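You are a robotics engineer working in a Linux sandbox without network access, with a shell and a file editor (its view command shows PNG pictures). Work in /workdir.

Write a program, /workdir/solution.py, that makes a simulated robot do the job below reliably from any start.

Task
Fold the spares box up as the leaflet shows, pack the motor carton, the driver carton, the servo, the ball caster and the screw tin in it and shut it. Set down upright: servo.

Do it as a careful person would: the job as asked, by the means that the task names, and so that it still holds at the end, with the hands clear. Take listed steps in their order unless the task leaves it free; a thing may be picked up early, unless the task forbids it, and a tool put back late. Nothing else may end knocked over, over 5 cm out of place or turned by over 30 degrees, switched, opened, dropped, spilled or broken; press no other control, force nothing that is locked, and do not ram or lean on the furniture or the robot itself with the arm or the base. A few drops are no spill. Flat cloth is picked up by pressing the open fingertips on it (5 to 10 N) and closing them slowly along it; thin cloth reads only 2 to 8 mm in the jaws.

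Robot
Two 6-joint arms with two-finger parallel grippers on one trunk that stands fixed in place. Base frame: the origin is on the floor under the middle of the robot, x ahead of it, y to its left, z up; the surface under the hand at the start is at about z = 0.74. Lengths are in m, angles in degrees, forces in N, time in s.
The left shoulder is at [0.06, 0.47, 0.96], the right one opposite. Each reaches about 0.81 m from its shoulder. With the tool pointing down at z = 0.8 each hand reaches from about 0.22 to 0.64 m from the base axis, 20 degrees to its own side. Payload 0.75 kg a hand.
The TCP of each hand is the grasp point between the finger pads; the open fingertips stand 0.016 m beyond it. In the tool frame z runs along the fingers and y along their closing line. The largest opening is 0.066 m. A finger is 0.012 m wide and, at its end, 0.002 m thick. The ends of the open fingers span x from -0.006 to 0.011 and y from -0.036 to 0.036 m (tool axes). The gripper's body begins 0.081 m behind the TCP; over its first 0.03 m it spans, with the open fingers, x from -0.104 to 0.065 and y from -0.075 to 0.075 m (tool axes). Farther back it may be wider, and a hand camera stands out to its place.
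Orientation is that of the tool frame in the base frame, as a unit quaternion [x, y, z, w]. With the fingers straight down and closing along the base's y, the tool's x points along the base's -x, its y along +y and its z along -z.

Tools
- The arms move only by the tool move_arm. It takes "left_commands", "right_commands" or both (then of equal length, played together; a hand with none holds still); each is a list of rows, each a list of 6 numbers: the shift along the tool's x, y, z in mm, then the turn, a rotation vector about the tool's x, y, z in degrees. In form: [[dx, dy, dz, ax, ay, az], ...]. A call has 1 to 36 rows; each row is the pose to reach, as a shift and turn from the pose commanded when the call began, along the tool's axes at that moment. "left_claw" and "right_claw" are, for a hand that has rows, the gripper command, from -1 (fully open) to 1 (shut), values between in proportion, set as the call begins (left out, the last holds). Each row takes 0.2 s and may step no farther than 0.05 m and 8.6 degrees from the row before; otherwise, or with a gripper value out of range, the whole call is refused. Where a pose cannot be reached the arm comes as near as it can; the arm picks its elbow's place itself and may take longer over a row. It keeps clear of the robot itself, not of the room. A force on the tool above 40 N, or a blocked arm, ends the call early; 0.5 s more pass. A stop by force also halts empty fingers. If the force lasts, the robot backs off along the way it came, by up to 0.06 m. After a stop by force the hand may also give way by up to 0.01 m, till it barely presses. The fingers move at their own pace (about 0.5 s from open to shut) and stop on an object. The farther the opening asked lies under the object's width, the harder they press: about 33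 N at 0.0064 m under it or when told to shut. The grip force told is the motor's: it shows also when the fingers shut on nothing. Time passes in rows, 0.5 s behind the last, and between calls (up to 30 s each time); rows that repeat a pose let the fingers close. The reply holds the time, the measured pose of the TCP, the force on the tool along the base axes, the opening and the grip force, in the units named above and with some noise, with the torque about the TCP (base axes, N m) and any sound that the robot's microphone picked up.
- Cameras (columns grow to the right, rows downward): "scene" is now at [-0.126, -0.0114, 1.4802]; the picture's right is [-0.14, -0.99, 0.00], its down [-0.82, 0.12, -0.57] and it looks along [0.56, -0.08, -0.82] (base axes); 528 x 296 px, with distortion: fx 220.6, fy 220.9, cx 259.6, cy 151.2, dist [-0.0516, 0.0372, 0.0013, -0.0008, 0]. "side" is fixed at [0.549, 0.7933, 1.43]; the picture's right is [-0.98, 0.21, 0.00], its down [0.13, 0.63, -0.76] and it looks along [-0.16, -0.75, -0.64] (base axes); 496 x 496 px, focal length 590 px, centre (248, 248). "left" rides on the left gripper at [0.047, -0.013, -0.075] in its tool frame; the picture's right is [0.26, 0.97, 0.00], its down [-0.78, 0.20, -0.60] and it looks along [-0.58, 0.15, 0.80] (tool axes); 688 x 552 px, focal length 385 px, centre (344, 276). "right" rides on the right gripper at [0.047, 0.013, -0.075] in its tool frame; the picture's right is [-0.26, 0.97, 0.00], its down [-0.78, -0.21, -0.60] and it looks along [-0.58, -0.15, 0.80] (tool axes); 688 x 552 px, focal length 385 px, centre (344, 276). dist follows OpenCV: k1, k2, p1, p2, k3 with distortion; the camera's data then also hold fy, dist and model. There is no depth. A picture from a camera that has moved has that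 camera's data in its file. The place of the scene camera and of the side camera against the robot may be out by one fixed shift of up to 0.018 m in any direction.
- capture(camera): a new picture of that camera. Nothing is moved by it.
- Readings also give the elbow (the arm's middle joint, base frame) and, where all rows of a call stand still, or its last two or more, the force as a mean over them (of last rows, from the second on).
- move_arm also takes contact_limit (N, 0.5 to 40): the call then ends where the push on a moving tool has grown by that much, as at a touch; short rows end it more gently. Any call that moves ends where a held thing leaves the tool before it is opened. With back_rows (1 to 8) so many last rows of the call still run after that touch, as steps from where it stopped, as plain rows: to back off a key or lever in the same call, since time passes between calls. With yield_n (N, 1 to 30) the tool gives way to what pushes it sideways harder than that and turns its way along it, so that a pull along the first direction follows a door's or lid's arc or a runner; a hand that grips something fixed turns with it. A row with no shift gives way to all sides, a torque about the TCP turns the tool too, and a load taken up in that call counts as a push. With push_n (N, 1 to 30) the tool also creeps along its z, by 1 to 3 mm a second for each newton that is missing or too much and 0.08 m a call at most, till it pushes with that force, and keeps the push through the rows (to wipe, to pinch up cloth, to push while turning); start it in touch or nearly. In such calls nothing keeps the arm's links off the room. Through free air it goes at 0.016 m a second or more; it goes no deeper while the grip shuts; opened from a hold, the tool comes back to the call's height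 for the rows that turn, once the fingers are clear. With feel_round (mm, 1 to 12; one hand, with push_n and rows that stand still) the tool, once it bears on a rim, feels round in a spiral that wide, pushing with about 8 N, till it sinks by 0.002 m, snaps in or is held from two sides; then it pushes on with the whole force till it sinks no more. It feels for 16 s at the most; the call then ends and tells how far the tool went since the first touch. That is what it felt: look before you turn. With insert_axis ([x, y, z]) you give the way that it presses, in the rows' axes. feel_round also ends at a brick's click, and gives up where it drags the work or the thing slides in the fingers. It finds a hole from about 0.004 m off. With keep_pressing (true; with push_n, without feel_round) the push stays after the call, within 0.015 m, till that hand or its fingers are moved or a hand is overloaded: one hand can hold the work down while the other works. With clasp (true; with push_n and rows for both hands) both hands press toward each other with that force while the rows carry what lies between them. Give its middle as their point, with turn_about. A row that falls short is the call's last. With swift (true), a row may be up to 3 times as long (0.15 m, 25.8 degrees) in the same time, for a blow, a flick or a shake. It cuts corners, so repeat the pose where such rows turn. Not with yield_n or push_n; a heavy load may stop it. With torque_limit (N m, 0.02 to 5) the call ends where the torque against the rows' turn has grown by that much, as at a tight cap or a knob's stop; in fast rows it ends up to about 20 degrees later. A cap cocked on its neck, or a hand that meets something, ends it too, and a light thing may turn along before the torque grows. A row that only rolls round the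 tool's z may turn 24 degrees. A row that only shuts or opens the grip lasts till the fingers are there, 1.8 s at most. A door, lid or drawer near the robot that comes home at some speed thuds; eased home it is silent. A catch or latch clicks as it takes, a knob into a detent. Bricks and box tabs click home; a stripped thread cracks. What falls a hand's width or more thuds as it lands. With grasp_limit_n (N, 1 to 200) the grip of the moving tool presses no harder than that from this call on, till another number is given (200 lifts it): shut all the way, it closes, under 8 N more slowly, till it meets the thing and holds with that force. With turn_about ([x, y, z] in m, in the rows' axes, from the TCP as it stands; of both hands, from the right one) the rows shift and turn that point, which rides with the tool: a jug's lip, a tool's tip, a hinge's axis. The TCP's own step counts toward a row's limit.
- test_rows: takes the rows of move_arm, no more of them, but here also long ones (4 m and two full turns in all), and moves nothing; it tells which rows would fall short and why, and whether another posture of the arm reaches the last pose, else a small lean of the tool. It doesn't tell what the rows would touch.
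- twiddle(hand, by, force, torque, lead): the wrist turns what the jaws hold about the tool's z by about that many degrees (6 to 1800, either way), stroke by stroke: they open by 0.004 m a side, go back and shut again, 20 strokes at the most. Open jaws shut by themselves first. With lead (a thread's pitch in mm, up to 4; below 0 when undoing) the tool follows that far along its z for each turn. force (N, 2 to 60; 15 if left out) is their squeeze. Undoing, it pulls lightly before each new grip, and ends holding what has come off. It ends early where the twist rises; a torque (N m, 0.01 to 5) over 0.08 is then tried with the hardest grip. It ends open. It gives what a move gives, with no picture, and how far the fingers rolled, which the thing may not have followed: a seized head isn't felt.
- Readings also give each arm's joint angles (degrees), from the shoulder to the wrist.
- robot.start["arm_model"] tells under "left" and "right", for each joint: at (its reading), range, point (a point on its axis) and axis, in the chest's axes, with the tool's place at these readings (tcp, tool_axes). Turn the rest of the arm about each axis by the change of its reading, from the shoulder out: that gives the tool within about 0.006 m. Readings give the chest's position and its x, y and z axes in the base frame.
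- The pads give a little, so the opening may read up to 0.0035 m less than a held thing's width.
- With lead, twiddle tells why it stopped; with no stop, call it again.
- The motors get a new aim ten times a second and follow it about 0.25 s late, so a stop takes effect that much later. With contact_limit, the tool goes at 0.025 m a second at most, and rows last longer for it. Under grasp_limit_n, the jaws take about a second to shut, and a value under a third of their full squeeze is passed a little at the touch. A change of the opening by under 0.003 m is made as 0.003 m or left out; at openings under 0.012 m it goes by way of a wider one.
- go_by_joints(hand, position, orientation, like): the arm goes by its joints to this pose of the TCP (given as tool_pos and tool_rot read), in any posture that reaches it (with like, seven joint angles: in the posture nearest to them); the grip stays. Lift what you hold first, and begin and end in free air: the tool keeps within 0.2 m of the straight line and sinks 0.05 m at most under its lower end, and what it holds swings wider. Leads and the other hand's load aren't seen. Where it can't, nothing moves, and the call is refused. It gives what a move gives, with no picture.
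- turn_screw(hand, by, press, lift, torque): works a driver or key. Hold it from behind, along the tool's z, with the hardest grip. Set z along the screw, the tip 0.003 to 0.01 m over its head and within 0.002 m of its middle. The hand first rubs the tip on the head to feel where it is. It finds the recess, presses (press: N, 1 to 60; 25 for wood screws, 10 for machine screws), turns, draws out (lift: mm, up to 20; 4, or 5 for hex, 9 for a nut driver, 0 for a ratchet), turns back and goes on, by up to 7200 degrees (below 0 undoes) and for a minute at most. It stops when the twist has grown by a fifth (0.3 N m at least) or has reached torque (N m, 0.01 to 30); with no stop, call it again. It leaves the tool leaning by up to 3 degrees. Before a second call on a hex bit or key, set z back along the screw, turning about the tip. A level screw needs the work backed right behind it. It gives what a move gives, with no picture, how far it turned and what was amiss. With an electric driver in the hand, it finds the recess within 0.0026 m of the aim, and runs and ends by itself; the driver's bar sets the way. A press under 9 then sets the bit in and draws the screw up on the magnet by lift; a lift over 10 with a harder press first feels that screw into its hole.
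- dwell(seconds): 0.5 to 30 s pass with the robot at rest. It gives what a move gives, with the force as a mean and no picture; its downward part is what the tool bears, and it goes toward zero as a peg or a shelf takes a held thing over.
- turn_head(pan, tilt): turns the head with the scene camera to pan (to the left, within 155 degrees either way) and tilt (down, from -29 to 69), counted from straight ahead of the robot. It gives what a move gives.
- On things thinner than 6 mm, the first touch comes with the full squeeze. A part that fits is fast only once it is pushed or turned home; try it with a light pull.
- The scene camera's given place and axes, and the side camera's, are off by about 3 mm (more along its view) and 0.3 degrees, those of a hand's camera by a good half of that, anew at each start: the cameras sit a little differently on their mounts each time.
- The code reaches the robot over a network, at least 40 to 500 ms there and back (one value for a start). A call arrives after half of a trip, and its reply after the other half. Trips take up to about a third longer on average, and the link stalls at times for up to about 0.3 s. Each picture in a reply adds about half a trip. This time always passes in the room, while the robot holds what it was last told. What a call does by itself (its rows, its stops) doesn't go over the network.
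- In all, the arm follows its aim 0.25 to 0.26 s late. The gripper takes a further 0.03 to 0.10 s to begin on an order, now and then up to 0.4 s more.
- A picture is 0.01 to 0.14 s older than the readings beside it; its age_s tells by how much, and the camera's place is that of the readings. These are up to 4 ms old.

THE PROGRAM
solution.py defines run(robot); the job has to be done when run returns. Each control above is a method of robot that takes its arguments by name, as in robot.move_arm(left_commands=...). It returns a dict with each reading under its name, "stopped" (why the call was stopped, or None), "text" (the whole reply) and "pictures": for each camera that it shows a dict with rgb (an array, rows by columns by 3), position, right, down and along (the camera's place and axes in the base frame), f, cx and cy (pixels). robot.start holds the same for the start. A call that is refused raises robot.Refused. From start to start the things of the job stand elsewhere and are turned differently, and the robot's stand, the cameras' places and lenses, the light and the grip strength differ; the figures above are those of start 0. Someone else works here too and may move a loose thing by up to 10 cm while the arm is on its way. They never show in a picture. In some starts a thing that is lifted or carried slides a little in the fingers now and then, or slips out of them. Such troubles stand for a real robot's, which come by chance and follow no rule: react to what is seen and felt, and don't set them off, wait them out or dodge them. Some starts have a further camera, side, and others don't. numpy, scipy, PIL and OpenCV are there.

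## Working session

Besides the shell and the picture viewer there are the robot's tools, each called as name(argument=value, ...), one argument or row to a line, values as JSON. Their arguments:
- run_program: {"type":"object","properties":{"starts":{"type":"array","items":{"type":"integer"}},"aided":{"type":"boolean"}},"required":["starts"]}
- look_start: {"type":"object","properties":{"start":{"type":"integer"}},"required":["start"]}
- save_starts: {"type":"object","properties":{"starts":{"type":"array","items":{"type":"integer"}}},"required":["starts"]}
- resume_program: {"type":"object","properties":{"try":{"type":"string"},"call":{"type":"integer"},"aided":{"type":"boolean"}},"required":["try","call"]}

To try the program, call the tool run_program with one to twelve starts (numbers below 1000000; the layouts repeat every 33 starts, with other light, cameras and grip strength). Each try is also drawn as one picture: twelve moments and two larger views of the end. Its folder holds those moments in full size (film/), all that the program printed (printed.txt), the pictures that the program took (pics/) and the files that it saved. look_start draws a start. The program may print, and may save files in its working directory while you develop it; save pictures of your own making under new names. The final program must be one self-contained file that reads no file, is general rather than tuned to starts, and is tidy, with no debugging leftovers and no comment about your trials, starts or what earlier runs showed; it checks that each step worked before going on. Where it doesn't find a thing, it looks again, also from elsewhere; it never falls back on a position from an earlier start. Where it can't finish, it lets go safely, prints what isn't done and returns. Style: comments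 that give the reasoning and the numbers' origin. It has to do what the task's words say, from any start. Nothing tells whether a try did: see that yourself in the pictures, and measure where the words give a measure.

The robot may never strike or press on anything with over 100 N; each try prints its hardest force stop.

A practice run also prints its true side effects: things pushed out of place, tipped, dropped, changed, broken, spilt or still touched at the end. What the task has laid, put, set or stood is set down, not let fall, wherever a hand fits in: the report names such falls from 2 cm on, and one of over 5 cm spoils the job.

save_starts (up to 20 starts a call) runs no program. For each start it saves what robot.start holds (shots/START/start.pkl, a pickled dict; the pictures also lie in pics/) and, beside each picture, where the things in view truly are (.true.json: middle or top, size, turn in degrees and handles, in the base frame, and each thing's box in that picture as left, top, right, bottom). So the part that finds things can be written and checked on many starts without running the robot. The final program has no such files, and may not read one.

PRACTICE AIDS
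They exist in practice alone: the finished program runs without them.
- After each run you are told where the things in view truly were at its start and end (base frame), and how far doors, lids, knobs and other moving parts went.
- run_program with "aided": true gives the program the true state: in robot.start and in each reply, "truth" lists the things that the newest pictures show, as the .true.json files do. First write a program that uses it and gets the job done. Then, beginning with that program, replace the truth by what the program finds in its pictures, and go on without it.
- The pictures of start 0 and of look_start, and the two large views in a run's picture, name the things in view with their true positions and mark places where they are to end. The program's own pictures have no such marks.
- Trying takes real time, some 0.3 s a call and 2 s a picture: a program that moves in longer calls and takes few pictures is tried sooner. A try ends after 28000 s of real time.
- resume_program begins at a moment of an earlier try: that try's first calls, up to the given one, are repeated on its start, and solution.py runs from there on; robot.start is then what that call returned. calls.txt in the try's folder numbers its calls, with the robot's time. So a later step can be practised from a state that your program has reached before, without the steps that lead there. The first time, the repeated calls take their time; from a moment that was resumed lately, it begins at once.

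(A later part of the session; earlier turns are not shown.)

```bash
cd /workdir; cat src/f_fold.py
```

```text
# ---------------------------------------------------------------- folding

def lean(du=0.0, dv=0.0):
    """Direction of the fingers when the hand leans over towards +u and +v (degrees)."""
    return -unit([np.tan(du * DEG), np.tan(dv * DEG), 1])


def about(T, point, axis, angle):
    R = turn(unit(axis), angle * DEG)
    return pose(R, point - R @ point) @ T


def rest(bent):
    """Angle to which a crease springs back after it was bent that far (measured on this card)."""
    return 0.55 * bent - 4


def fingertip(side, width):
    """End of one finger's pad in the tool frame."""
    return TIP + (0, side * width / 2, 0)


class Folder(Watcher):
    """The steps that turn the blank into a box. self.box is its pose, self.angles its creases."""

    def at(self, p, along, closing, tip=TIP):
        """Tool pose that puts `tip` on the point p (mm); all directions in the box frame."""
        R = self.box[:3, :3] @ tool_axes(along, closing)
        return pose(R, apply(self.box, np.divide(p, 1000)) - R @ tip)

    def where(self, hand, tip=TIP):
        return apply(inv(self.box) @ self.arms[hand].now, tip) * 1000

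    def spot(self, panel, point, angle=None):
        """A point of the flat blank where it is now, or with that panel folded to `angle`."""
        angles = self.angles if angle is None else {**self.angles, panel: angle}
        return apply(fold(angles)[panel], point)

    def come(self, hand, T, width, way=UP, check=True):
        """Cross over above everything, see that the box is still there, and come straight to T."""
        self.rise(hand)
        self.travel(hand, self.above(T, way, 0.04))
        if check:
            self.check_box()
        self.follow({hand: [T]}, claws={hand: width}, free=True, grasp_limit_n=200)
        if check:
            self.check_box()

    def pin(self, hand, point, along, closing, force=10, width=0):
        """Hold the card down on the table with the shut fingers."""
        self.come(hand, self.at([*point, 14], along, closing), width)
        self.follow({hand: [self.at([*point, 6], along, closing)]}, push={hand: -UP * force})

    def drag(self, places):
        """Press the open fingertips on the flat blank's middle and lead it through these poses."""
        hand, arm = "left", self.arms["left"]
        out = apply(self.box, [0, 0.035, 0]) - arm.shoulder
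        out = self.box[:3, :3].T @ unit(out * (1, 1, 0))
        for back in (0, 15, 30, 45):
            T = self.at([0, 35 if self.angles['side', FAR] < 45 else 15, CARD], np.tan(back * DEG) * out - Z, np.cross(Z, out))
            poses = [B @ inv(self.box) @ T for B in places]
            if all(self.reaches(hand, shifted(P, UP * 0.04)) for P in [T, *poses]):
                break
        self.come(hand, shifted(T, UP * 0.01), OPEN)
        self.follow({hand: [T]}, step=0.004, push={hand: -UP * 7})
        self.follow({hand: poses}, step=0.015, push={hand: -UP * 7}, hold=2, onward=True)
        short = (poses[-1] - arm.now)[:3, 3] * (1, 1, 0)        # the table's friction holds it back
        self.follow({hand: [shifted(poses[-1], np.clip(short, -0.015, 0.015))]}, onward=True, push={hand: -UP * 7})
        self.box = places[-1]

    def pinch(self, crease, out, length, closing, roll=44):
        """Bend a short panel up from flat: one finger holds its parent down, the other
        presses on its edge, and the hand rolls about the first."""
        hand = "left"
        arm, side = self.arms[hand], np.sign(closing @ out)
        width = min(OPEN, (length + 13) / 1000)
        slant = 2.8 / (length + 10)     # the outer finger reaches down beside the card
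        inside = np.r_[crease, CARD] - 8 * out
        T = self.at(inside, -Z - slant * out, closing, fingertip(-side, width))
        self.come(hand, shifted(T, UP * 0.011), width)
        self.settle(hand, shifted(T, UP * 0.007))
        self.follow({hand: [T]}, step=0.004, push={hand: -UP * 4})
        self.note("down %s %s" % (self.where(hand, fingertip(-side, width)).round(1), self.where(hand, fingertip(side, width)).round(1)))
        self.grip(hand, 0, rows=6, grasp_limit_n=5)
        self.note("shut %s %s" % (self.where(hand, fingertip(-side, arm.width)).round(1), self.where(hand, fingertip(side, arm.width)).round(1)))
        self.follow({hand: [T]}, step=0.004, push={hand: -UP * 14})
        self.grip(hand, 0, grasp_limit_n=8)
        pivot, axis = apply(arm.now, fingertip(-side, arm.width)), self.box[:3, :3] @ np.cross(out, Z)
        turns = [about(arm.now, pivot, axis, a) for a in np.r_[np.arange(1, 8), np.linspace(8, roll, 8)]]
        self.follow({hand: turns}, step=0.004, push={hand: -UP * 14})
        self.note("pinched", hand)
        self.follow({hand: [shifted(arm.now, UP * 0.004)]}, hold=0)
        self.follow({hand: [shifted(arm.now, UP * 0.008)]}, claws={hand: OPEN}, grasp_limit_n=200)
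        self.rise(hand)

    def roll(self, hand, crease, axis, angles, step=0.004, **extra):
        """Turn the hand, from its last aim, about a crease that lies on the table."""
        T, point = self.arms[hand].goal, apply(self.box, np.r_[crease, CARD / 2] / 1000)
        return self.follow({hand: [about(T, point, self.box[:3, :3] @ axis, a) for a in angles]},
                           step=step, onward=True, **extra)

    def tip_side(self, s):
        """Take the raised rear ear by its edges and tip the side wall up with it."""
        hand = "left"
        arm, start = self.arms[hand], self.angles["side", s]
        middle = self.spot(("ear", s, REAR), [115.5 * s, 98.5, CARD / 2])
        T = self.at([*middle[:2], 4.5], -Z, U)
        self.come(hand, shifted(T, UP * 0.011), 0.058)
        self.settle(hand, T)
        # A wall that is already partly up may stand up between the closing jaws. They stop
        # short of clamping it, which would swing the whole blank round by the ear's angle.
        self.grip(hand, 0.013, rows=4)
        self.note("ear grip", hand)
        start, roll = (start, 54) if arm.width > 0.025 else (70, 40)
        self.roll(hand, (91.5 * s, 0), -s * V, np.linspace(0, roll, 10)[1:], push={hand: -UP * 3})
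        self.take(self.robot.dwell(seconds=20 if start > 10 else 1))
        self.note("tipped", hand)
        # It is led back to where it rests; all the way if the wall has got between the jaws.
        back = min(0.45 * (start + roll) + 3, roll) if arm.width > 0.02 else roll
        self.roll(hand, (91.5 * s, 0), s * V, np.linspace(0, back, 5)[1:], step=0.008)
        self.grip(hand, 0.056)
        self.follow({hand: [shifted(arm.now, -arm.now[:3, 2] * 0.06)]})
        return rest(start + roll)

    def crease_side(self, s, place, roll=47):
        """Close the jaws on the side wall, which stands it up, and lay it over far beyond that."""
        hand = "left"
        edge = self.spot(("side", s), [137.5 * s, 0, 0])[0]
        middle = s * max(91.5, abs(edge) + 7 - 33)
        T = self.at([middle, 0, CARD], -Z, U)
        self.come(hand, shifted(T, UP * 0.011), OPEN)
        self.follow({hand: [T]}, step=0.004, push={hand: -UP * 3})
        self.grip(hand, 0, rows=5)
        self.note("clamped", hand)
        self.carry(hand, place)
        self.roll(hand, (middle, 0), -s * V, np.linspace(0, roll, 10)[1:], push={hand: -UP * 5})
        self.note("over", hand)
        self.take(self.robot.dwell(seconds=30))
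        self.note("held", hand)
        self.roll(hand, (middle, 0), s * V, np.linspace(0, roll + 3, 8)[1:], step=0.008)
        self.grip(hand, 0.04)
        self.rise(hand)

    def haul(self, place):
        """Take a standing side wall between the pads, which squares the box to them, and slide it."""
        goal = on_table(*place)
        for hand, s, du in product(HANDS, (FAR, NEAR), (0, 30, 55)):
            wall = fold(self.angles)["side", s]
            side = self.arms[hand].side
            T = self.at(apply(wall, [112 * s, 20 * side, CARD / 2]),
                        -s * wall[:3, 0] - np.tan(du * DEG) * side * V, side * -s * wall[:3, 2])
            if self.angles["side", s] > 65 and all(self.reaches(hand, B @ inv(self.box) @ shifted(T, UP * z))
                                                   for B in (self.box, goal) for z in (0, 0.06)):
                self.come(hand, T, 0.036)
                self.grip(hand, 0)
                self.carry(hand, place)
                self.grip(hand, 0.024)
                return True
        return False

    def hold_ear(self, s, e, side, angle):
        """Tool pose with that ear between the pads; the wrist has the ear's whole turn before it."""
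        frame = fold({("side", s): side, ("ear", s, e): angle})["ear", s, e]
        return self.at(apply(frame, [117.5 * s, 111.5 * e, CARD / 2]), -s * frame[:3, 0], -e * frame[:3, 2])

    def crease_ear(self, s, e, to=142):
        """Clamp the ear of a standing side wall and turn it in with the wrist, well past its place."""
        hand, side, start = "left", self.angles["side", s], self.angles["ear", s, e]
        self.come(hand, self.hold_ear(s, e, side, start), 0.03, check=False)
        self.grip(hand, 0)
        self.note("ear clamp", hand)
        self.follow({hand: [self.hold_ear(s, e, np.interp(a, [start, start + 40], [side, 87]), a)
                            for a in np.linspace(start, to, 22)]}, step=0.008)
        self.take(self.robot.dwell(seconds=20))
        self.note("ear over", hand)
        self.follow({hand: [self.hold_ear(s, e, np.interp(a, [80, to], [side, 87]), a)
                            for a in np.linspace(to, 80, 9)]}, step=0.01)
        self.grip(hand, 0.024)
        self.rise(hand)

    def set_crease(self, e, ear, roll):
        """Hold the box by an ear and tip it over its front or rear edge: the table bends that crease."""
        hand, side = "left", ("side", ear[1])
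        self.come(hand, self.hold_ear(*ear[1:], self.angles[side], self.angles[ear]), 0.03)
        self.grip(hand, 0)
        self.follow({hand: [self.hold_ear(*ear[1:], 88, 90)]}, step=0.005)
        self.roll(hand, (0, 76.5 * e), -e * U, np.linspace(0, roll, 12)[1:], step=0.015)
        self.take(self.robot.dwell(seconds=20))
        self.note("tipped", hand)
        self.roll(hand, (0, 76.5 * e), e * U, np.linspace(0, roll, 12)[1:], step=0.02)
        self.grip(hand, 0.024)
        self.rise(hand)

    def hold_side(self, place):
        """Take the near side wall and keep it upright, and the box down at its place."""
        wall = fold({("side", NEAR): 88.5})["side", NEAR]

        def hold(out=0):
            return self.at(apply(wall, [-106, 28, CARD / 2 - out]), wall[:3, 0] - 0.5 * V, wall[:3, 2])

        self.come("left", hold(4), 0.036)
        self.grip("left", 0)
        self.box = on_table(*place)
        self.follow({"left": [hold()]}, step=0.01)
        self.settle("left", hold())
        self.follow({"left": [hold()]}, push={"left": -UP * 7})

    def roll_front(self):
        """The upper finger turns the inner wall over while the lower one backs the front wall."""
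        hand = "right"
        start = [self.angles[n] for n in ("front", "rim", "inner")]

        def upper(angles, tilt, width, reach=35, back=0):
            edge = apply(fold(dict(zip(("front", "rim", "inner"), angles)))["inner"], [-20, -171.7, 0])
            slope = max(110 - tilt, sum(angles))
            reach = np.interp(sum(angles), [50, 90], [28, reach])
            tip = edge + (43.2 - reach) * np.array([0, np.cos(slope * DEG), -np.sin(slope * DEG)]) - back * V
            return self.at(tip, lean(0, -tilt), V, fingertip(1, width))

        self.come(hand, upper(start, 38, 0, back=14), 0, check=False)
        self.follow({hand: [upper(a, 38, 0) for a in (start, (35, 7, 6), (50, 11, 9))]}, step=0.008)
        self.note("third", hand)
        self.follow({hand: [upper((50, 11, 9), 38, 0.044)]}, onward=True, hold=2, relax=False)
        self.follow({hand: [upper(a, 38, 0.044) for a in ((58, 15, 12), (65, 20, 15))]}, step=0.008, onward=True, claws={hand: 0.044})
        self.note("half", hand)
        push = self.press(hand, [upper(a, t, 0.044) for a, t in (
            ((71, 24, 19), 40), ((77, 28, 23), 42), ((81, 33, 27), 44), ((84, 37, 30), 44), ((86, 42, 36), 34),
            ((87, 48, 42), 25), ((88, 52, 46), 21), ((88, 56, 50), 19))], self.box[:3, :3] @ (0, 2, -1))
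        push = self.press(hand, [upper(a, t, 0.034, r) for a, t, r in (
            ((88, 60, 54), 16, 28), ((88, 66, 60), 16, 30), ((88, 72, 66), 16, 32))], push, claws={hand: 0.034})
        push = self.press(hand, [upper((88, 72, 66), t, 0.034, 32) for t in (8, 0)], push)
        self.follow({hand: [self.at([-20, -66, 20], -Z, V)]}, claws={hand: 0.026}, onward=True, hold=2)
        self.note("narrow", hand)
        self.press(hand, [self.at([-20, -66, z], -Z, V) for z in (14, 9, 7)], (0, 0, -2))
        self.follow({hand: [self.at([-20, -73, 10], -Z, V)] * 3}, claws={hand: 0}, onward=True, hold=3)
        self.note("squeezed", hand)

    def lock_tabs(self):
        """The squeezed wall has its tabs over the slots. Held lightly, its inner half is dragged
        down by the pad, which gives nothing to the outer half, and the tabs click in."""
        hand, clicks = "right", self.clicks
        for grip, push in ((3, 9), (4, 13), (6, 17)):
            self.grip(hand, 0.013)
            self.follow({hand: [self.at([-20, -73, 28], -Z, V)]}, step=0.01)
            self.grip(hand, 0, grasp_limit_n=200)
            self.grip(hand, 0, grasp_limit_n=grip)
            self.follow({hand: [self.at([-20, -73, 20], -Z, V)]}, push={hand: -UP * push}, step=0.003,
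                        hold=2, onward=True)
            self.note("slid", hand)
            if self.clicks > clicks:
                break
        self.follow({hand: [self.arms[hand].now]}, claws={hand: 0.026}, grasp_limit_n=200, hold=3)
        self.rise(hand)
        return self.clicks > clicks

    def seat_rim(self):
        """Press the rim level, with the fingertips lying across it."""
        hand = "right"
        poses = [self.at([0, -71, z], lean(0, -10), -U) for z in (57, 50, 47, 45, 45, 45)]
        self.come(hand, poses[0], OPEN, check=False)
        self.press(hand, poses[1:], (0, 0, -5), most=24)
        self.note("pressed", hand)
        self.rise(hand)

    def take_front(self, hand, u=0, width=0.03):
        """Clamp the finished front wall from above."""
        T = self.at([u, -73, 22], -Z, V)
        self.come(hand, T, width)
        self.grip(hand, 0)
        return T

    def carry(self, hand, place):
        """Slide the box, which that hand holds, to a place (x, y, turn) and keep it down there."""
        goal = pose(turn(UP, place[2] * DEG), (*place[:2], TABLE))
        T = goal @ inv(self.box) @ self.arms[hand].goal
        self.follow({hand: [T]}, step=0.02)
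        self.settle(hand, T)
        self.box = goal

    def set_back(self, place, roll=88):
        """Tip the tray over its rear edge, so that the table bends the back wall up."""
        hand = "left"
        self.take_front(hand)
        self.carry(hand, place)
        self.roll(hand, (0, 76.5), -U, np.linspace(0, roll, 16)[1:], step=0.02)
        self.take(self.robot.dwell(seconds=20))
        self.note("tipped", hand)
        self.roll(hand, (0, 76.5), U, np.linspace(0, roll, 16)[1:], step=0.025)
        self.grip(hand, 0.04)
        self.rise(hand)

    def hold_wing(self, s, angle, skew=25, back=0.0):
        frame = fold({**self.angles, ("wing", s): angle})["wing", s]
        along = -frame[:3, :3] @ (np.cos(skew * DEG) * V + np.sin(skew * DEG) * s * U)
        return self.at(apply(frame, [114 * s, 230, CARD / 2]) - back * along, along, s * frame[:3, 2])

    def crease_wing(self, s, to=150):
        """Clamp the wing from the lid's free end and turn it in with the wrist."""
        hand, start = "left", max(self.angles["wing", s], 15 * s)
        T = self.hold_wing(s, start)
        self.come(hand, T, 0.04, way=-T[:3, 2], check=False)
        self.grip(hand, 0)
        self.note("wing clamp", hand)
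        self.follow({hand: [self.hold_wing(s, a) for a in np.linspace(start, to, 24)]}, step=0.008)
        self.note("wing over", hand)
        held = self.arms[hand].width > 0.001
        self.take(self.robot.dwell(seconds=20))
        self.follow({hand: [self.hold_wing(s, a) for a in np.linspace(to, 88, 10)]}, step=0.01)
        self.grip(hand, 0.024)
        self.follow({hand: [self.hold_wing(s, 88, back=70)]})
        return held

    def hold_flap(self, back, angle, off=0.0):
        frame = fold({"back": back, "flap": angle})["flap"]
        return self.at(apply(frame, [0, 285 + off, CARD / 2]), -frame[:3, 1], -frame[:3, 2])

    def crease_flap(self, to=106):
        """Clamp the flap from its free edge and turn it over the lid."""
        hand, back = "left", self.angles["back"] + 0.75 * self.angles["lid"]
        T = self.hold_flap(back, 10)
        self.come(hand, T, 0.04, way=-T[:3, 2])
        self.grip(hand, 0)
        self.note("flap clamp", hand)
        if self.arms[hand].width < 0.001:
            raise Upset("the flap is not between the fingers")
        self.follow({hand: [self.hold_flap(back, a) for a in np.linspace(10, to, 24)]}, step=0.02)
        self.note("flap over", hand)
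        # Folded over the lid, the flap hardly shows against it; the jaws tell that it has come along.
        self.angles["flap"] = 62 if self.arms[hand].width > 0.001 else 20
        self.take(self.robot.dwell(seconds=20))
        self.follow({hand: [self.hold_flap(back, a) for a in np.linspace(to, 62, 8)]}, step=0.02)
        self.grip(hand, 0.024)
        self.follow({hand: [self.hold_flap(back, 62, 60)]})

    def behind_lid(self, back, lid, off=0.0):
        """The shut fingers against the lid; close to its hinge if that is already creased."""
        frame = fold({"back": back, "lid": lid})["lid"]
        pitch = np.interp(back + lid, [35, 100], [5, 35]) * DEG
        reach = np.interp(lid, [15, 40], [np.interp(back + lid, [50, 100], [232, 205]), 138])
        return self.at(apply(frame, [0, reach, -off]), [0, -np.cos(pitch), -np.sin(pitch)], -Z)

    def span(self, point, lid, way, width):
        """One fingertip on a point, and the other on the lid, that `way` along it from there."""
        frame = fold({"back": 90, "lid": lid})["lid"]
        _, v, z = apply(inv(frame), point)
        closing = way * unit(point - apply(frame, [0, v + way * np.sqrt((1000 * width) ** 2 - z ** 2), 0]))
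        return self.at(point, np.cross(closing, U), closing, fingertip(way, width))

    def over_hinge(self, lid, off=0.0):
        return self.span(np.array([0, 78.5 + off, 36]), lid, 1, 0.06)

    def over_flap(self, lid, flap):
        return self.span(apply(fold({"back": 90, "lid": lid, "flap": flap})["flap"], [0, 286, 0]), lid, -1, 0.047)

    def before_front(self, off=0.0, height=24):
        return self.at([0, -78.5 - off, height], lean(0, -45), -U)

    def lift_lid(self):
        """With the right hand holding the front wall, the left one pushes the back wall upright."""
        back, lid = self.angles["back"], self.angles["lid"]
        T = self.behind_lid(back, lid, 12)
        self.rise("left")
        self.travel("left", shifted(T, UP * 0.05 - T[:3, 2] * 0.1))
        self.follow({"left": [shifted(T, -T[:3, 2] * 0.07), T]}, claws={"left": 0}, free=True)
        self.follow({"left": [self.behind_lid(b, np.interp(b, [back, back + 25], [lid, max(lid, 12)]))
                              for b in np.linspace(back, 90, 10)]}, step=0.015)
        self.note("up", "left")

    def lower_lid(self):
        """The left hand, astride the hinge, bends the lid over while the right one stops the box."""
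        self.grip("right", 0.024)
        self.follow({"right": [shifted(self.arms["right"].now, UP * 0.05)]}, hold=0)
        self.follow({"right": [self.before_front(45, 75), self.before_front(25)]}, claws={"right": 0.06})
        self.follow({"right": [self.before_front(4)]}, step=0.006)
        self.settle("right", self.before_front(3))
        self.note("stop", "right")
        T, start = self.arms["left"].goal, np.clip(self.angles["lid"], 20, 50)
        self.follow({"left": [shifted(T, T[:3, 1] * 0.03)]}, claws={"left": 0.06}, step=0.01)
        self.follow({"left": [self.over_hinge(a, np.interp(a, [15, 50], [12, 0])) for a in np.linspace(start, 54, 8)]},
                    step=0.006, onward=True)
        self.press("left", [self.over_hinge(a) for a in (58, 60)], self.box[:3, :3] @ (0, -1, -2), most=10)
        self.note("lid 60", "left")

    def tuck_flap(self):
        """The right hand, astride the lid's front edge, bends the flap in and leads it down."""
        hand, T = "right", self.over_flap(66, 62)
        self.follow({hand: [self.before_front(45, 60), self.at([0, -125, 140], -Z, V), shifted(T, UP * 0.055)]},
                    claws={hand: 0.047})
        self.follow({hand: [T]}, step=0.008)
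        self.note("taken", hand)
        self.cap("side")
        self.follow({"left": [self.at([0, 78.5, 36], lean(0, 60), V, fingertip(1, 0.06))]}, step=0.01)
        self.note("backing", "left")
        push = (0, 0, -2)
        # The flap's edge passes the rim at 75 degrees. If it lands on it, it is bent in further.
        for flap in (114, 124):
            push = self.press(hand, [self.over_flap(68, flap - a) for a in (34, 18, 6, 0)], push)
            self.cap("side")
            poses = [self.over_flap(a, flap) for a in (71, 74, 77, 79, 79)]
            self.press(hand, poses, push)
            self.cap("side")
            self.note("entered", hand)
            if apply(self.arms[hand].now, TIP)[2] - apply(poses[-1], TIP)[2] < 0.004:
                break
        self.press(hand, [self.at([0, -22, z], lean(0, -5), V, fingertip(1, OPEN)) for z in (66, 57, 50, 47, 47)],
                   (0, 0, -3), most=14, claws={hand: OPEN})
        self.note("home", hand)
        self.follow({"left": [shifted(self.arms["left"].now, self.box[:3, :3] @ (0, 0.02, 0.02))]})
        self.rise(hand)
```

```bash
cd /workdir; cat src/g_items.py
```

```text
# ---------------------------------------------------------------- the things to pack

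def block(length, width, low, high):
    return np.array(list(product((-length / 2, length / 2), (-width / 2, width / 2), (low, high)))) / 1000


def drum(length, width, low, high):
    return np.array([(length / 2 * np.cos(a), width / 2 * np.sin(a), z)
                     for a in np.arange(0, 360, 20) * DEG for z in (low, high)]) / 1000


# Colour, whether the part that is gripped is round, its width (m), the convex parts (long side
# along x), a white patch on top (x, height, diameter) and the place in the box (mm). The places
# leave room for the fingers between the columns and for the lid's flap in front; the rear ones
# come first, since the hand leans forward.
Thing = namedtuple("Thing", "colour round width parts patch slot")
THINGS = {
    "screw tin": Thing("red", True, 0.042, [drum(42, 42, 0, 20)], (0, 20, 23), (-46, 40)),
    "ball caster": Thing("metal", True, 0.025, [drum(46, 27, 0, 2), drum(25, 25, 0, 18)], None, (6, 42)),
    "motor carton": Thing("green", False, 0.030, [block(70, 30, 0, 30)], None, (52, 10)),
    "driver carton": Thing("blue", False, 0.042, [block(55, 42, 0, 18)], None, (-46, -18)),
    "servo": Thing("black", False, 0.020, [block(40, 20, 0, 27), block(54, 20, 18, 21)], (10.5, 31, 20), (6, -18)),
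}
WORK_X, WORK_Y = 0.535, -0.112      # the blank and the hands that fold it sweep the table up to here
GRIP = 20               # N: enough against sliding, and gentle with the cartons


def marks(c, colour):
    """+1 where the picture has that colour, -1 where it has the ground's, 0 where it cannot tell."""
    # Tints against a neutral grey; the table has -0.25 and -0.47.
    green, blue, light = np.log(c[..., 1] / c[..., 0]) - 0.25, np.log(c[..., 2] / c[..., 0]) - 0.47, c[..., 1]
    kinds = {"green": np.minimum((green - 0.15) / 0.15, (green - blue - 0.03) / 0.06),
             "blue": np.minimum((blue - 0.25) / 0.15, (blue - green - 0.08) / 0.08),
             "red": (-green - 0.45) / 0.12}
    coloured = np.max(list(kinds.values()), 0) > 0
    grey = ~coloured & (blue > -0.27)
    # Metal is told from card and bench by being brighter or darker than what is around it.
    level = np.log(light / (cv2.medianBlur(np.uint8(np.clip(light * 60, 1, 255)), 61) / 60))
    even = cv2.blur(np.float32(grey), (61, 61)) > 0.6
    kinds["metal"] = np.where(grey & (light > 0.5) & ~(even & (abs(level) < 0.13)), 1, -1)
    kinds["black"] = np.maximum((0.4 - light) / 0.1, np.minimum((0.95 - light) / 0.2, (blue + 0.32) / 0.08))
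    kinds["white"] = np.minimum((light - 0.8) / 0.3, (blue + 0.37) / 0.1)
    mark = np.clip(kinds[colour], -1, 1)
    mark[coloured & (mark < 0 if colour in ("green", "blue", "red") else True) | (light < 0.03)] = 0
    return np.float32(mark)


def locate(view, name, near, reach, cell=0.001, allowed=None):
    """Slide the thing's outline over the picture, within reach of a pose: best score (to 1) and pose."""
    thing, middle, m = THINGS[name], np.r_[near[:2, 3], TABLE], int(0.085 / cell)
    s = np.arange(-m - int(reach / cell), m + int(reach / cell) + 1) * cell
    P = middle + np.stack(np.meshgrid(s, s, [0], indexing="ij"), -1)[:, :, 0]
    c, P = view.colours(view.project(P)), P[m:-m, m:-m]
    seen, white = marks(c, thing.colour), marks(c, "white")
    barred = 0 if allowed is None else ~lookup(allowed, P.reshape(-1, 3)).reshape(P.shape[:2])

    def shadow(T, parts):
        shape = np.zeros((2 * m + 1, 2 * m + 1), np.float32)
        for part in parts:
            Q = (cast(apply(T, part), view.camera[:3, 3]) - middle)[:, 1::-1] / cell + m
            cv2.fillConvexPoly(shape, cv2.convexHull(np.round(Q * 8).astype(np.int32)), 1, shift=3)
        return shape

    found = []
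    for a in range(0, {"red": 1, "black": 360}.get(thing.colour, 180), 3 if cell < 0.002 else 10):
        T = pose(turn(UP, a * DEG), middle)
        shape, score = shadow(T, thing.parts), -1.0 * barred
        ring = cv2.dilate(shape, np.ones((2 * int(0.0095 / cell) + 1,) * 2)) - shape
        if thing.patch:
            x, z, size = thing.patch
            patch, core = (shadow(T, [drum(d, d, z, z) + (x / 1000, 0, 0)]) for d in (size + 2500 * cell, size - 3000 * cell))
            shape *= 1 - patch
            score = score + (cv2.matchTemplate(white, core / core.sum(), cv2.TM_CCORR) - 1) / 5
        score = score + cv2.matchTemplate(seen, shape / shape.sum() - ring / ring.sum(), cv2.TM_CCORR) / 2
        at = np.unravel_index(score.argmax(), score.shape)
        found.append((score[at], pose(T[:3, :3], P[at])))
    return max(found, key=lambda f: f[0])


def footprint(name, T, margin=0.0):
    size = np.ptp(np.vstack(THINGS[name].parts), axis=0) / 2 + margin
    if THINGS[name].round:
        return apply(T, drum(2000 * size[0], 2000 * size[0], 0, 0)[::2])
    return apply(T, np.array([(-1, -1), (0, -1), (1, -1), (1, 1), (0, 1), (-1, 1)]) @ np.diag(size)[:2])


def tall(name):
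    return np.vstack(THINGS[name].parts)[:, 2].max()


def hold(name, width, back, flip, aside):
    """Tool pose with the jaws along y round the thing, the hand leaning `back` along x and `aside`."""
    R = turn(U, aside * DEG) @ tool_axes([np.sin(back * DEG), 0, -np.cos(back * DEG)], flip * V)
    low = 0.007 + 0.004 * np.sin(back * DEG) + (width / 2 + 0.01) * abs(np.sin(aside * DEG))
    middle = np.array([0, 0, max(0.6 * tall(name), low + 0.004)])       # the pads cross the thing about there
    return pose(R, middle + R[:, 2] * (middle[2] - low) / -R[2, 2] - R @ TIP)


# The thing's pose once it is in the jaws, the tool's pose against it, its width between the pads,
# the opening that goes round it, and the hand's lean.
Grasp = namedtuple("Grasp", "cost start tool width opening lean")


class Packer(Folder):
    """Finds the loose things and moves them with the right hand. self.things holds their poses."""

    def __init__(self, robot):
        super().__init__(robot)
        self.things, self.packed = {}, set()

    def map_table(self):
        for hand in HANDS:
            self.away(hand)
        self.survey(self.view("scene"))

    def without_box(self, view):
        """Black the box out: its shaded walls and bright floor would pass for servo or caster."""
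        view.rgb[cv2.dilate(view.cover(faces(self.box, self.angles)), np.ones((3, 3))) > 0] = 0.01
        return view

    def find(self, name, view):
        """Find a thing in a wide view: where it was, else near there, else anywhere."""
        was = self.things.get(name)
        bench = 0.2 if was is not None else 0.03
        allowed = (self.ground == 0) & (GRID[..., 0] > 0.24) & (GRID[..., 1] > self.seam - bench)
        allowed &= grid_cover(faces(self.box, self.angles)) == 0
        # The head's picture of a thing is some ten pixels wide; it takes less to confirm a place.
        for near, reach, least in [(was, 0.012, 0.24), (was, 0.13, 0.45)] * (was is not None) + [
                (on_table(0.48, -0.12, 0), 0.3, 0.45)]:
            score, T = locate(view, name, near, reach, 0.003, allowed)
            self.note("find %s %.2f %.2f" % (name, reach, score)) if score <= least else None
            if score > least:
                if was is None or apart(T, was)[0] > 0.009:      # a close look is more exact
                    self.things[name] = T
                return True
        return False

    def find_all(self, names):
        """Look with the head, and for what it misses with the right hand from high above."""
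        self.away("right")
        view = self.view("scene")
        missing = [n for n in names if not self.find(n, view)]
        for x, y in ((0.58, -0.14), (0.38, -0.12), (0.45, 0.06), (0.5, -0.3)):
            T = self.viewpoint("right", np.array([x, y, TABLE]), 0.36) if missing else None
            if T is not None:
                self.travel("right", T)
                view = self.view("right")
                missing = [n for n in missing if not self.find(n, view)]
        self.away("right")
        return missing

    def close_view(self, target, distance):
        self.rise("right")
        self.travel("right", self.viewpoint("right", target, distance))
        return self.view("right")

    def inspect(self, name):
        """Measure a thing from close by."""
        score, T = locate(self.close_view(self.things[name][:3, 3] + UP * 0.01, 0.22), name, self.things[name], 0.04)
        self.note("inspect %s %.2f" % (name, score))
        if score < 0.45:
            del self.things[name]
            raise Upset(f"the {name} is not where it was")
        self.things[name] = T

    def count_in(self):
        """Look into the box for what has been put there."""
        view = self.close_view(apply(self.box, [0, 0, 0.01]), 0.27)
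        for name in THINGS:
            score, T = locate(view, name, self.slot(name), 0.02)
            self.note("in box %s %.2f %s %s" % (name, score, name in self.packed, ((inv(self.slot(name)) @ T)[:2, 3] * 1000).round()))

    def put_down(self):
        arm = self.arms["right"]
        self.follow({"right": [shifted(arm.now, UP * (TABLE + 0.008 - apply(arm.now, TIP)[2]))]}, contact_limit=15)

    def clutter(self, but):
        """Heights of all that the fingers have to keep clear of when they take that thing."""
        heights = self.heights(0) + 0.02 * (~self.plain & (GRID[..., 1] < self.seam - 0.02))
        heights[grid_cover([footprint(but, self.things[but], 0.03)]) > 0] *= 0
        heights = np.maximum(heights, self.heights(0))
        for name, T in self.things.items():
            if name != but:
                heights = np.maximum(heights, grid_cover([footprint(name, T, 0.006)]) * (tall(name) + 0.006))
        return heights

    def handy(self, T):
        return (hand_points(T)[-len(HULL):, 2].min() > TABLE + 0.015
                and all(self.reaches("right", shifted(T, UP * z)) for z in (0, 0.06)))

    def grasps(self, name, square):
        """Ways to take the thing: `square` across it, or else end to end or at a slant."""
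        thing, heights, found = THINGS[name], self.clutter(name), []
        slants = [(0, 0)] if square else list(product((0,) if thing.round else range(-45, 46, 15), (0, -8, 8, -15, 15)))
        out = unit((self.things[name][:3, 3] - self.arms["right"].shoulder) * (1, 1, 0))
        for spin, (skew, aside) in product(range(0, 360, 30 if thing.round else 180 if square else 90), slants):
            endwise = spin % 180 and not thing.round
            width = np.ptp(np.vstack(thing.parts)[:, 0]) if endwise else thing.width
            opening = (width + 0.01) / np.cos(skew * DEG) + 0.012 * abs(np.tan(skew * DEG))
            # The closing jaws turn the thing square to them.
            start, facing = self.things[name] @ pose(turn(UP, skew * DEG)), pose(turn(UP, spin * DEG))
            if opening > OPEN + 0.003 or (start @ facing)[:3, 0] @ out < -0.3:
                continue
            opening = min(opening + 0.008, OPEN)
            for back, flip in product(range(0, 57, 8), (1, -1)):
                G = facing @ hold(name, width, back, flip, aside)
                short = max(0, -self.room(start @ G, heights, opening))
                if short < 0.012 and self.handy(start @ G):
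                    cost = 0.3 * back + 1.5 * abs(skew) + 3 * abs(aside) + 20 * bool(endwise) + 4000 * short
                    # A round thing has no side of its own: it is taken to face the hand.
                    found.append(Grasp(cost, start @ facing, inv(facing) @ G, width, opening, back) if not endwise
                                 else Grasp(cost, start, G, width, opening, back))
        return found

    def route(self, name, start, goal, G):
        """Poses of the thing on a low way to the goal, so that it would not fall far; or None."""
        arm, heights = self.arms["right"], self.heights()
        short = wrap(rotvec(inv(start) @ goal)[2])
        for via, spin in product((None, (0.46, -0.17), (0.52, -0.26)), (short, short - 2 * np.pi * np.sign(short))):
            stops = np.array([start[:2, 3], via or start[:2, 3], goal[:2, 3]])
            run = np.r_[0, np.cumsum(np.linalg.norm(np.diff(stops, axis=0), axis=1) + 1e-6)]
            way = [pose(turn(UP, s * spin) @ start[:3, :3], [*(np.interp(s * run[-1], run, c) for c in stops.T), TABLE])
                   for s in np.linspace(0, 1, 2 + int(max(run[-1] / 0.025, abs(spin) / (7 * DEG))))]
            lift = np.array([lookup(heights, footprint(name, T)).max() for T in way])
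            if lift[2:-1].max(initial=0) > 0.07:
                continue
            lift = np.minimum(np.maximum.reduce([lift, np.r_[lift[1:], 0], np.r_[0, lift[:-1]]]), 0.048) + 0.01
            way = [shifted(T, UP * z) for T, z in zip(way, lift)]
            joints = np.array([arm.posture(T @ G) for T in way])
            if (abs(np.diff(joints, axis=0)).max() < 30 * DEG and min(self.room(T @ G, heights, 0.04) for T in way) > 0
                    and all(self.reaches("right", T @ G) for T in way)):
                return [start, *way, goal]

    def plan(self, name, grasps, goals, heights=None):
        """The best grasp and way to one of the goals (cost, pose)."""
        options = sorted(product(grasps, goals),
                         key=lambda o: o[0].cost + o[1][0] + 3 * abs(rotvec(inv(o[0].start) @ o[1][1])[2]))
        fitting = ((grasp, goal) for grasp, (_, goal) in options[:1500]
                   if (heights is None or self.room(goal @ grasp.tool, heights, grasp.width + 0.012) > 0)
                   and self.handy(goal @ grasp.tool))
        for grasp, goal in islice(fitting, 40):
            way = self.route(name, grasp.start, goal, grasp.tool)
            if way:
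                return grasp, way

    def shift(self, name, grasp, way):
        """Take the thing and carry it along the way."""
        hand, arm, G = "right", self.arms["right"], grasp.tool
        T = grasp.start @ G
        self.rise(hand)
        self.travel(hand, self.above(T, least=0.06))
        score, seen = locate(self.view(hand), name, self.things[name], 0.02)
        self.note("before %s %.2f %.1f" % (name, score, 1000 * apart(seen, self.things[name])[0]))
        if score < 0.3 or apart(seen, self.things[name])[0] > 0.012:
            raise Upset(f"the {name} has been moved")
        self.follow({hand: [shifted(T, UP * 0.035)]}, claws={hand: grasp.opening}, free=True)
        self.follow({hand: [T]}, step=0.01)
        if not self.settle(hand, T, 0.002, 2) and apart(arm.now, T)[0] > 0.006:
            raise Upset(f"the fingers do not get down beside the {name}")
        self.grip(hand, 0, rows=6, grasp_limit_n=GRIP)
        self.note("got", hand)
        if not grasp.width - 0.005 < arm.width < grasp.opening - 0.004:
            raise Upset(f"the {name} is not between the fingers")
        self.load, held = name, min(arm.width, grasp.width)
        self.follow({hand: [W @ G for W in way[1:-1]]}, step=0.025, hold=0, relax=False)
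        self.note("over", hand)
        if arm.width < held - 0.012:
            raise Upset(f"the {name} has slipped")
        self.follow({hand: [shifted(way[-1] @ G, UP * 0.012)]}, step=0.015, hold=0, relax=False, onward=True)
        self.follow({hand: [way[-1] @ G]}, step=0.004, onward=True)
        self.settle(hand, way[-1] @ G, 0.003, 1)
        self.note("put", hand)
        self.load, self.things[name] = None, way[-1]
        self.grip(hand, max(arm.width, grasp.width) + 0.009, grasp_limit_n=200)
        self.rise(hand)

    def in_the_way(self, name):
        P = footprint(name, self.things[name])
        return np.any((P[:, 0] < WORK_X) & (P[:, 1] > WORK_Y))

    def free_spots(self, name):
        """Bare places aside from the work, as (cost, pose), the long side towards the right shoulder."""
        x, y, shoulder = GRID[..., 0], GRID[..., 1], self.arms["right"].shoulder
        free = (self.plain | (grid_cover([footprint(name, self.things[name], 0.025)]) > 0) & (y > self.seam)) & (self.heights(0) == 0)
        free &= grid_cover([footprint(n, T) for n, T in self.things.items() if n != name] or [GRID[:1, 0]]) == 0
        half = np.ptp(np.vstack(THINGS[name].parts)[:, 0]) / 2
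        space = cv2.distanceTransform(np.uint8(free), cv2.DIST_L2, 5) * CELL - half
        out = np.hypot(x - shoulder[0], y - shoulder[1])
        cost = (1500 * np.clip(0.024 - space, 0, 1) + 150 * np.clip(out - 0.58, 0, 1) + 8 * (y < self.seam + 0.02) * (1 + 3 * (name == "ball caster"))
                + 40 * np.linalg.norm(GRID - self.things[name][:3, 3], axis=2))
        cost[(space < 0.006) | (x < 0.27) | (x < WORK_X + half + 0.016) & (y > WORK_Y - half - 0.016) | (y > -0.03) | (y < self.seam - 0.17) | (out > 0.7) | (out < 0.33)] = np.inf
        spots = []
        while len(spots) < 30 and np.isfinite(cost.min()):
            at = np.unravel_index(cost.argmin(), cost.shape)
            bearing = np.degrees(np.arctan2(y[at] - shoulder[1], x[at] - shoulder[0]))
            # A hand that leans far back can only come near with the wrist turned aside.
            spots += [(cost[at] + abs(a) * (0.1 + 0.6 * (out[at] > 0.58)), on_table(x[at], y[at], bearing + a))
                      for a in (0, -45, 45)]
            cost[np.hypot(x - x[at], y - y[at]) < 0.03] = np.inf
        return spots

    def park(self, name):
        """Put the thing on a free spot. If no square grasp is in reach, a slanting one will do."""
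        spots = self.free_spots(name)
        for square in (True, False):
            plan = self.plan(name, self.grasps(name, square), spots, self.clutter(name))
            if plan:
                self.shift(name, *plan)
                return True
        return False

    def slot(self, name):
        return self.box @ pose(turn(UP, 90 * DEG), np.r_[THINGS[name].slot, CARD] / 1000)

    def stow(self, name):
        """Put the thing in its place in the box, or at least more handily; False if it cannot be moved."""
        self.inspect(name)
        # The hand leans over the front wall, which leaves less room at the front places.
        most = min(25 + 0.35 * (THINGS[name].slot[1] + 18), 40)
        plan = self.plan(name, [g for g in self.grasps(name, True) if g.lean <= most], [(0, self.slot(name))])
        if not plan:
            return self.park(name)
        self.shift(name, *plan)
        self.packed.add(name)
        return True
```

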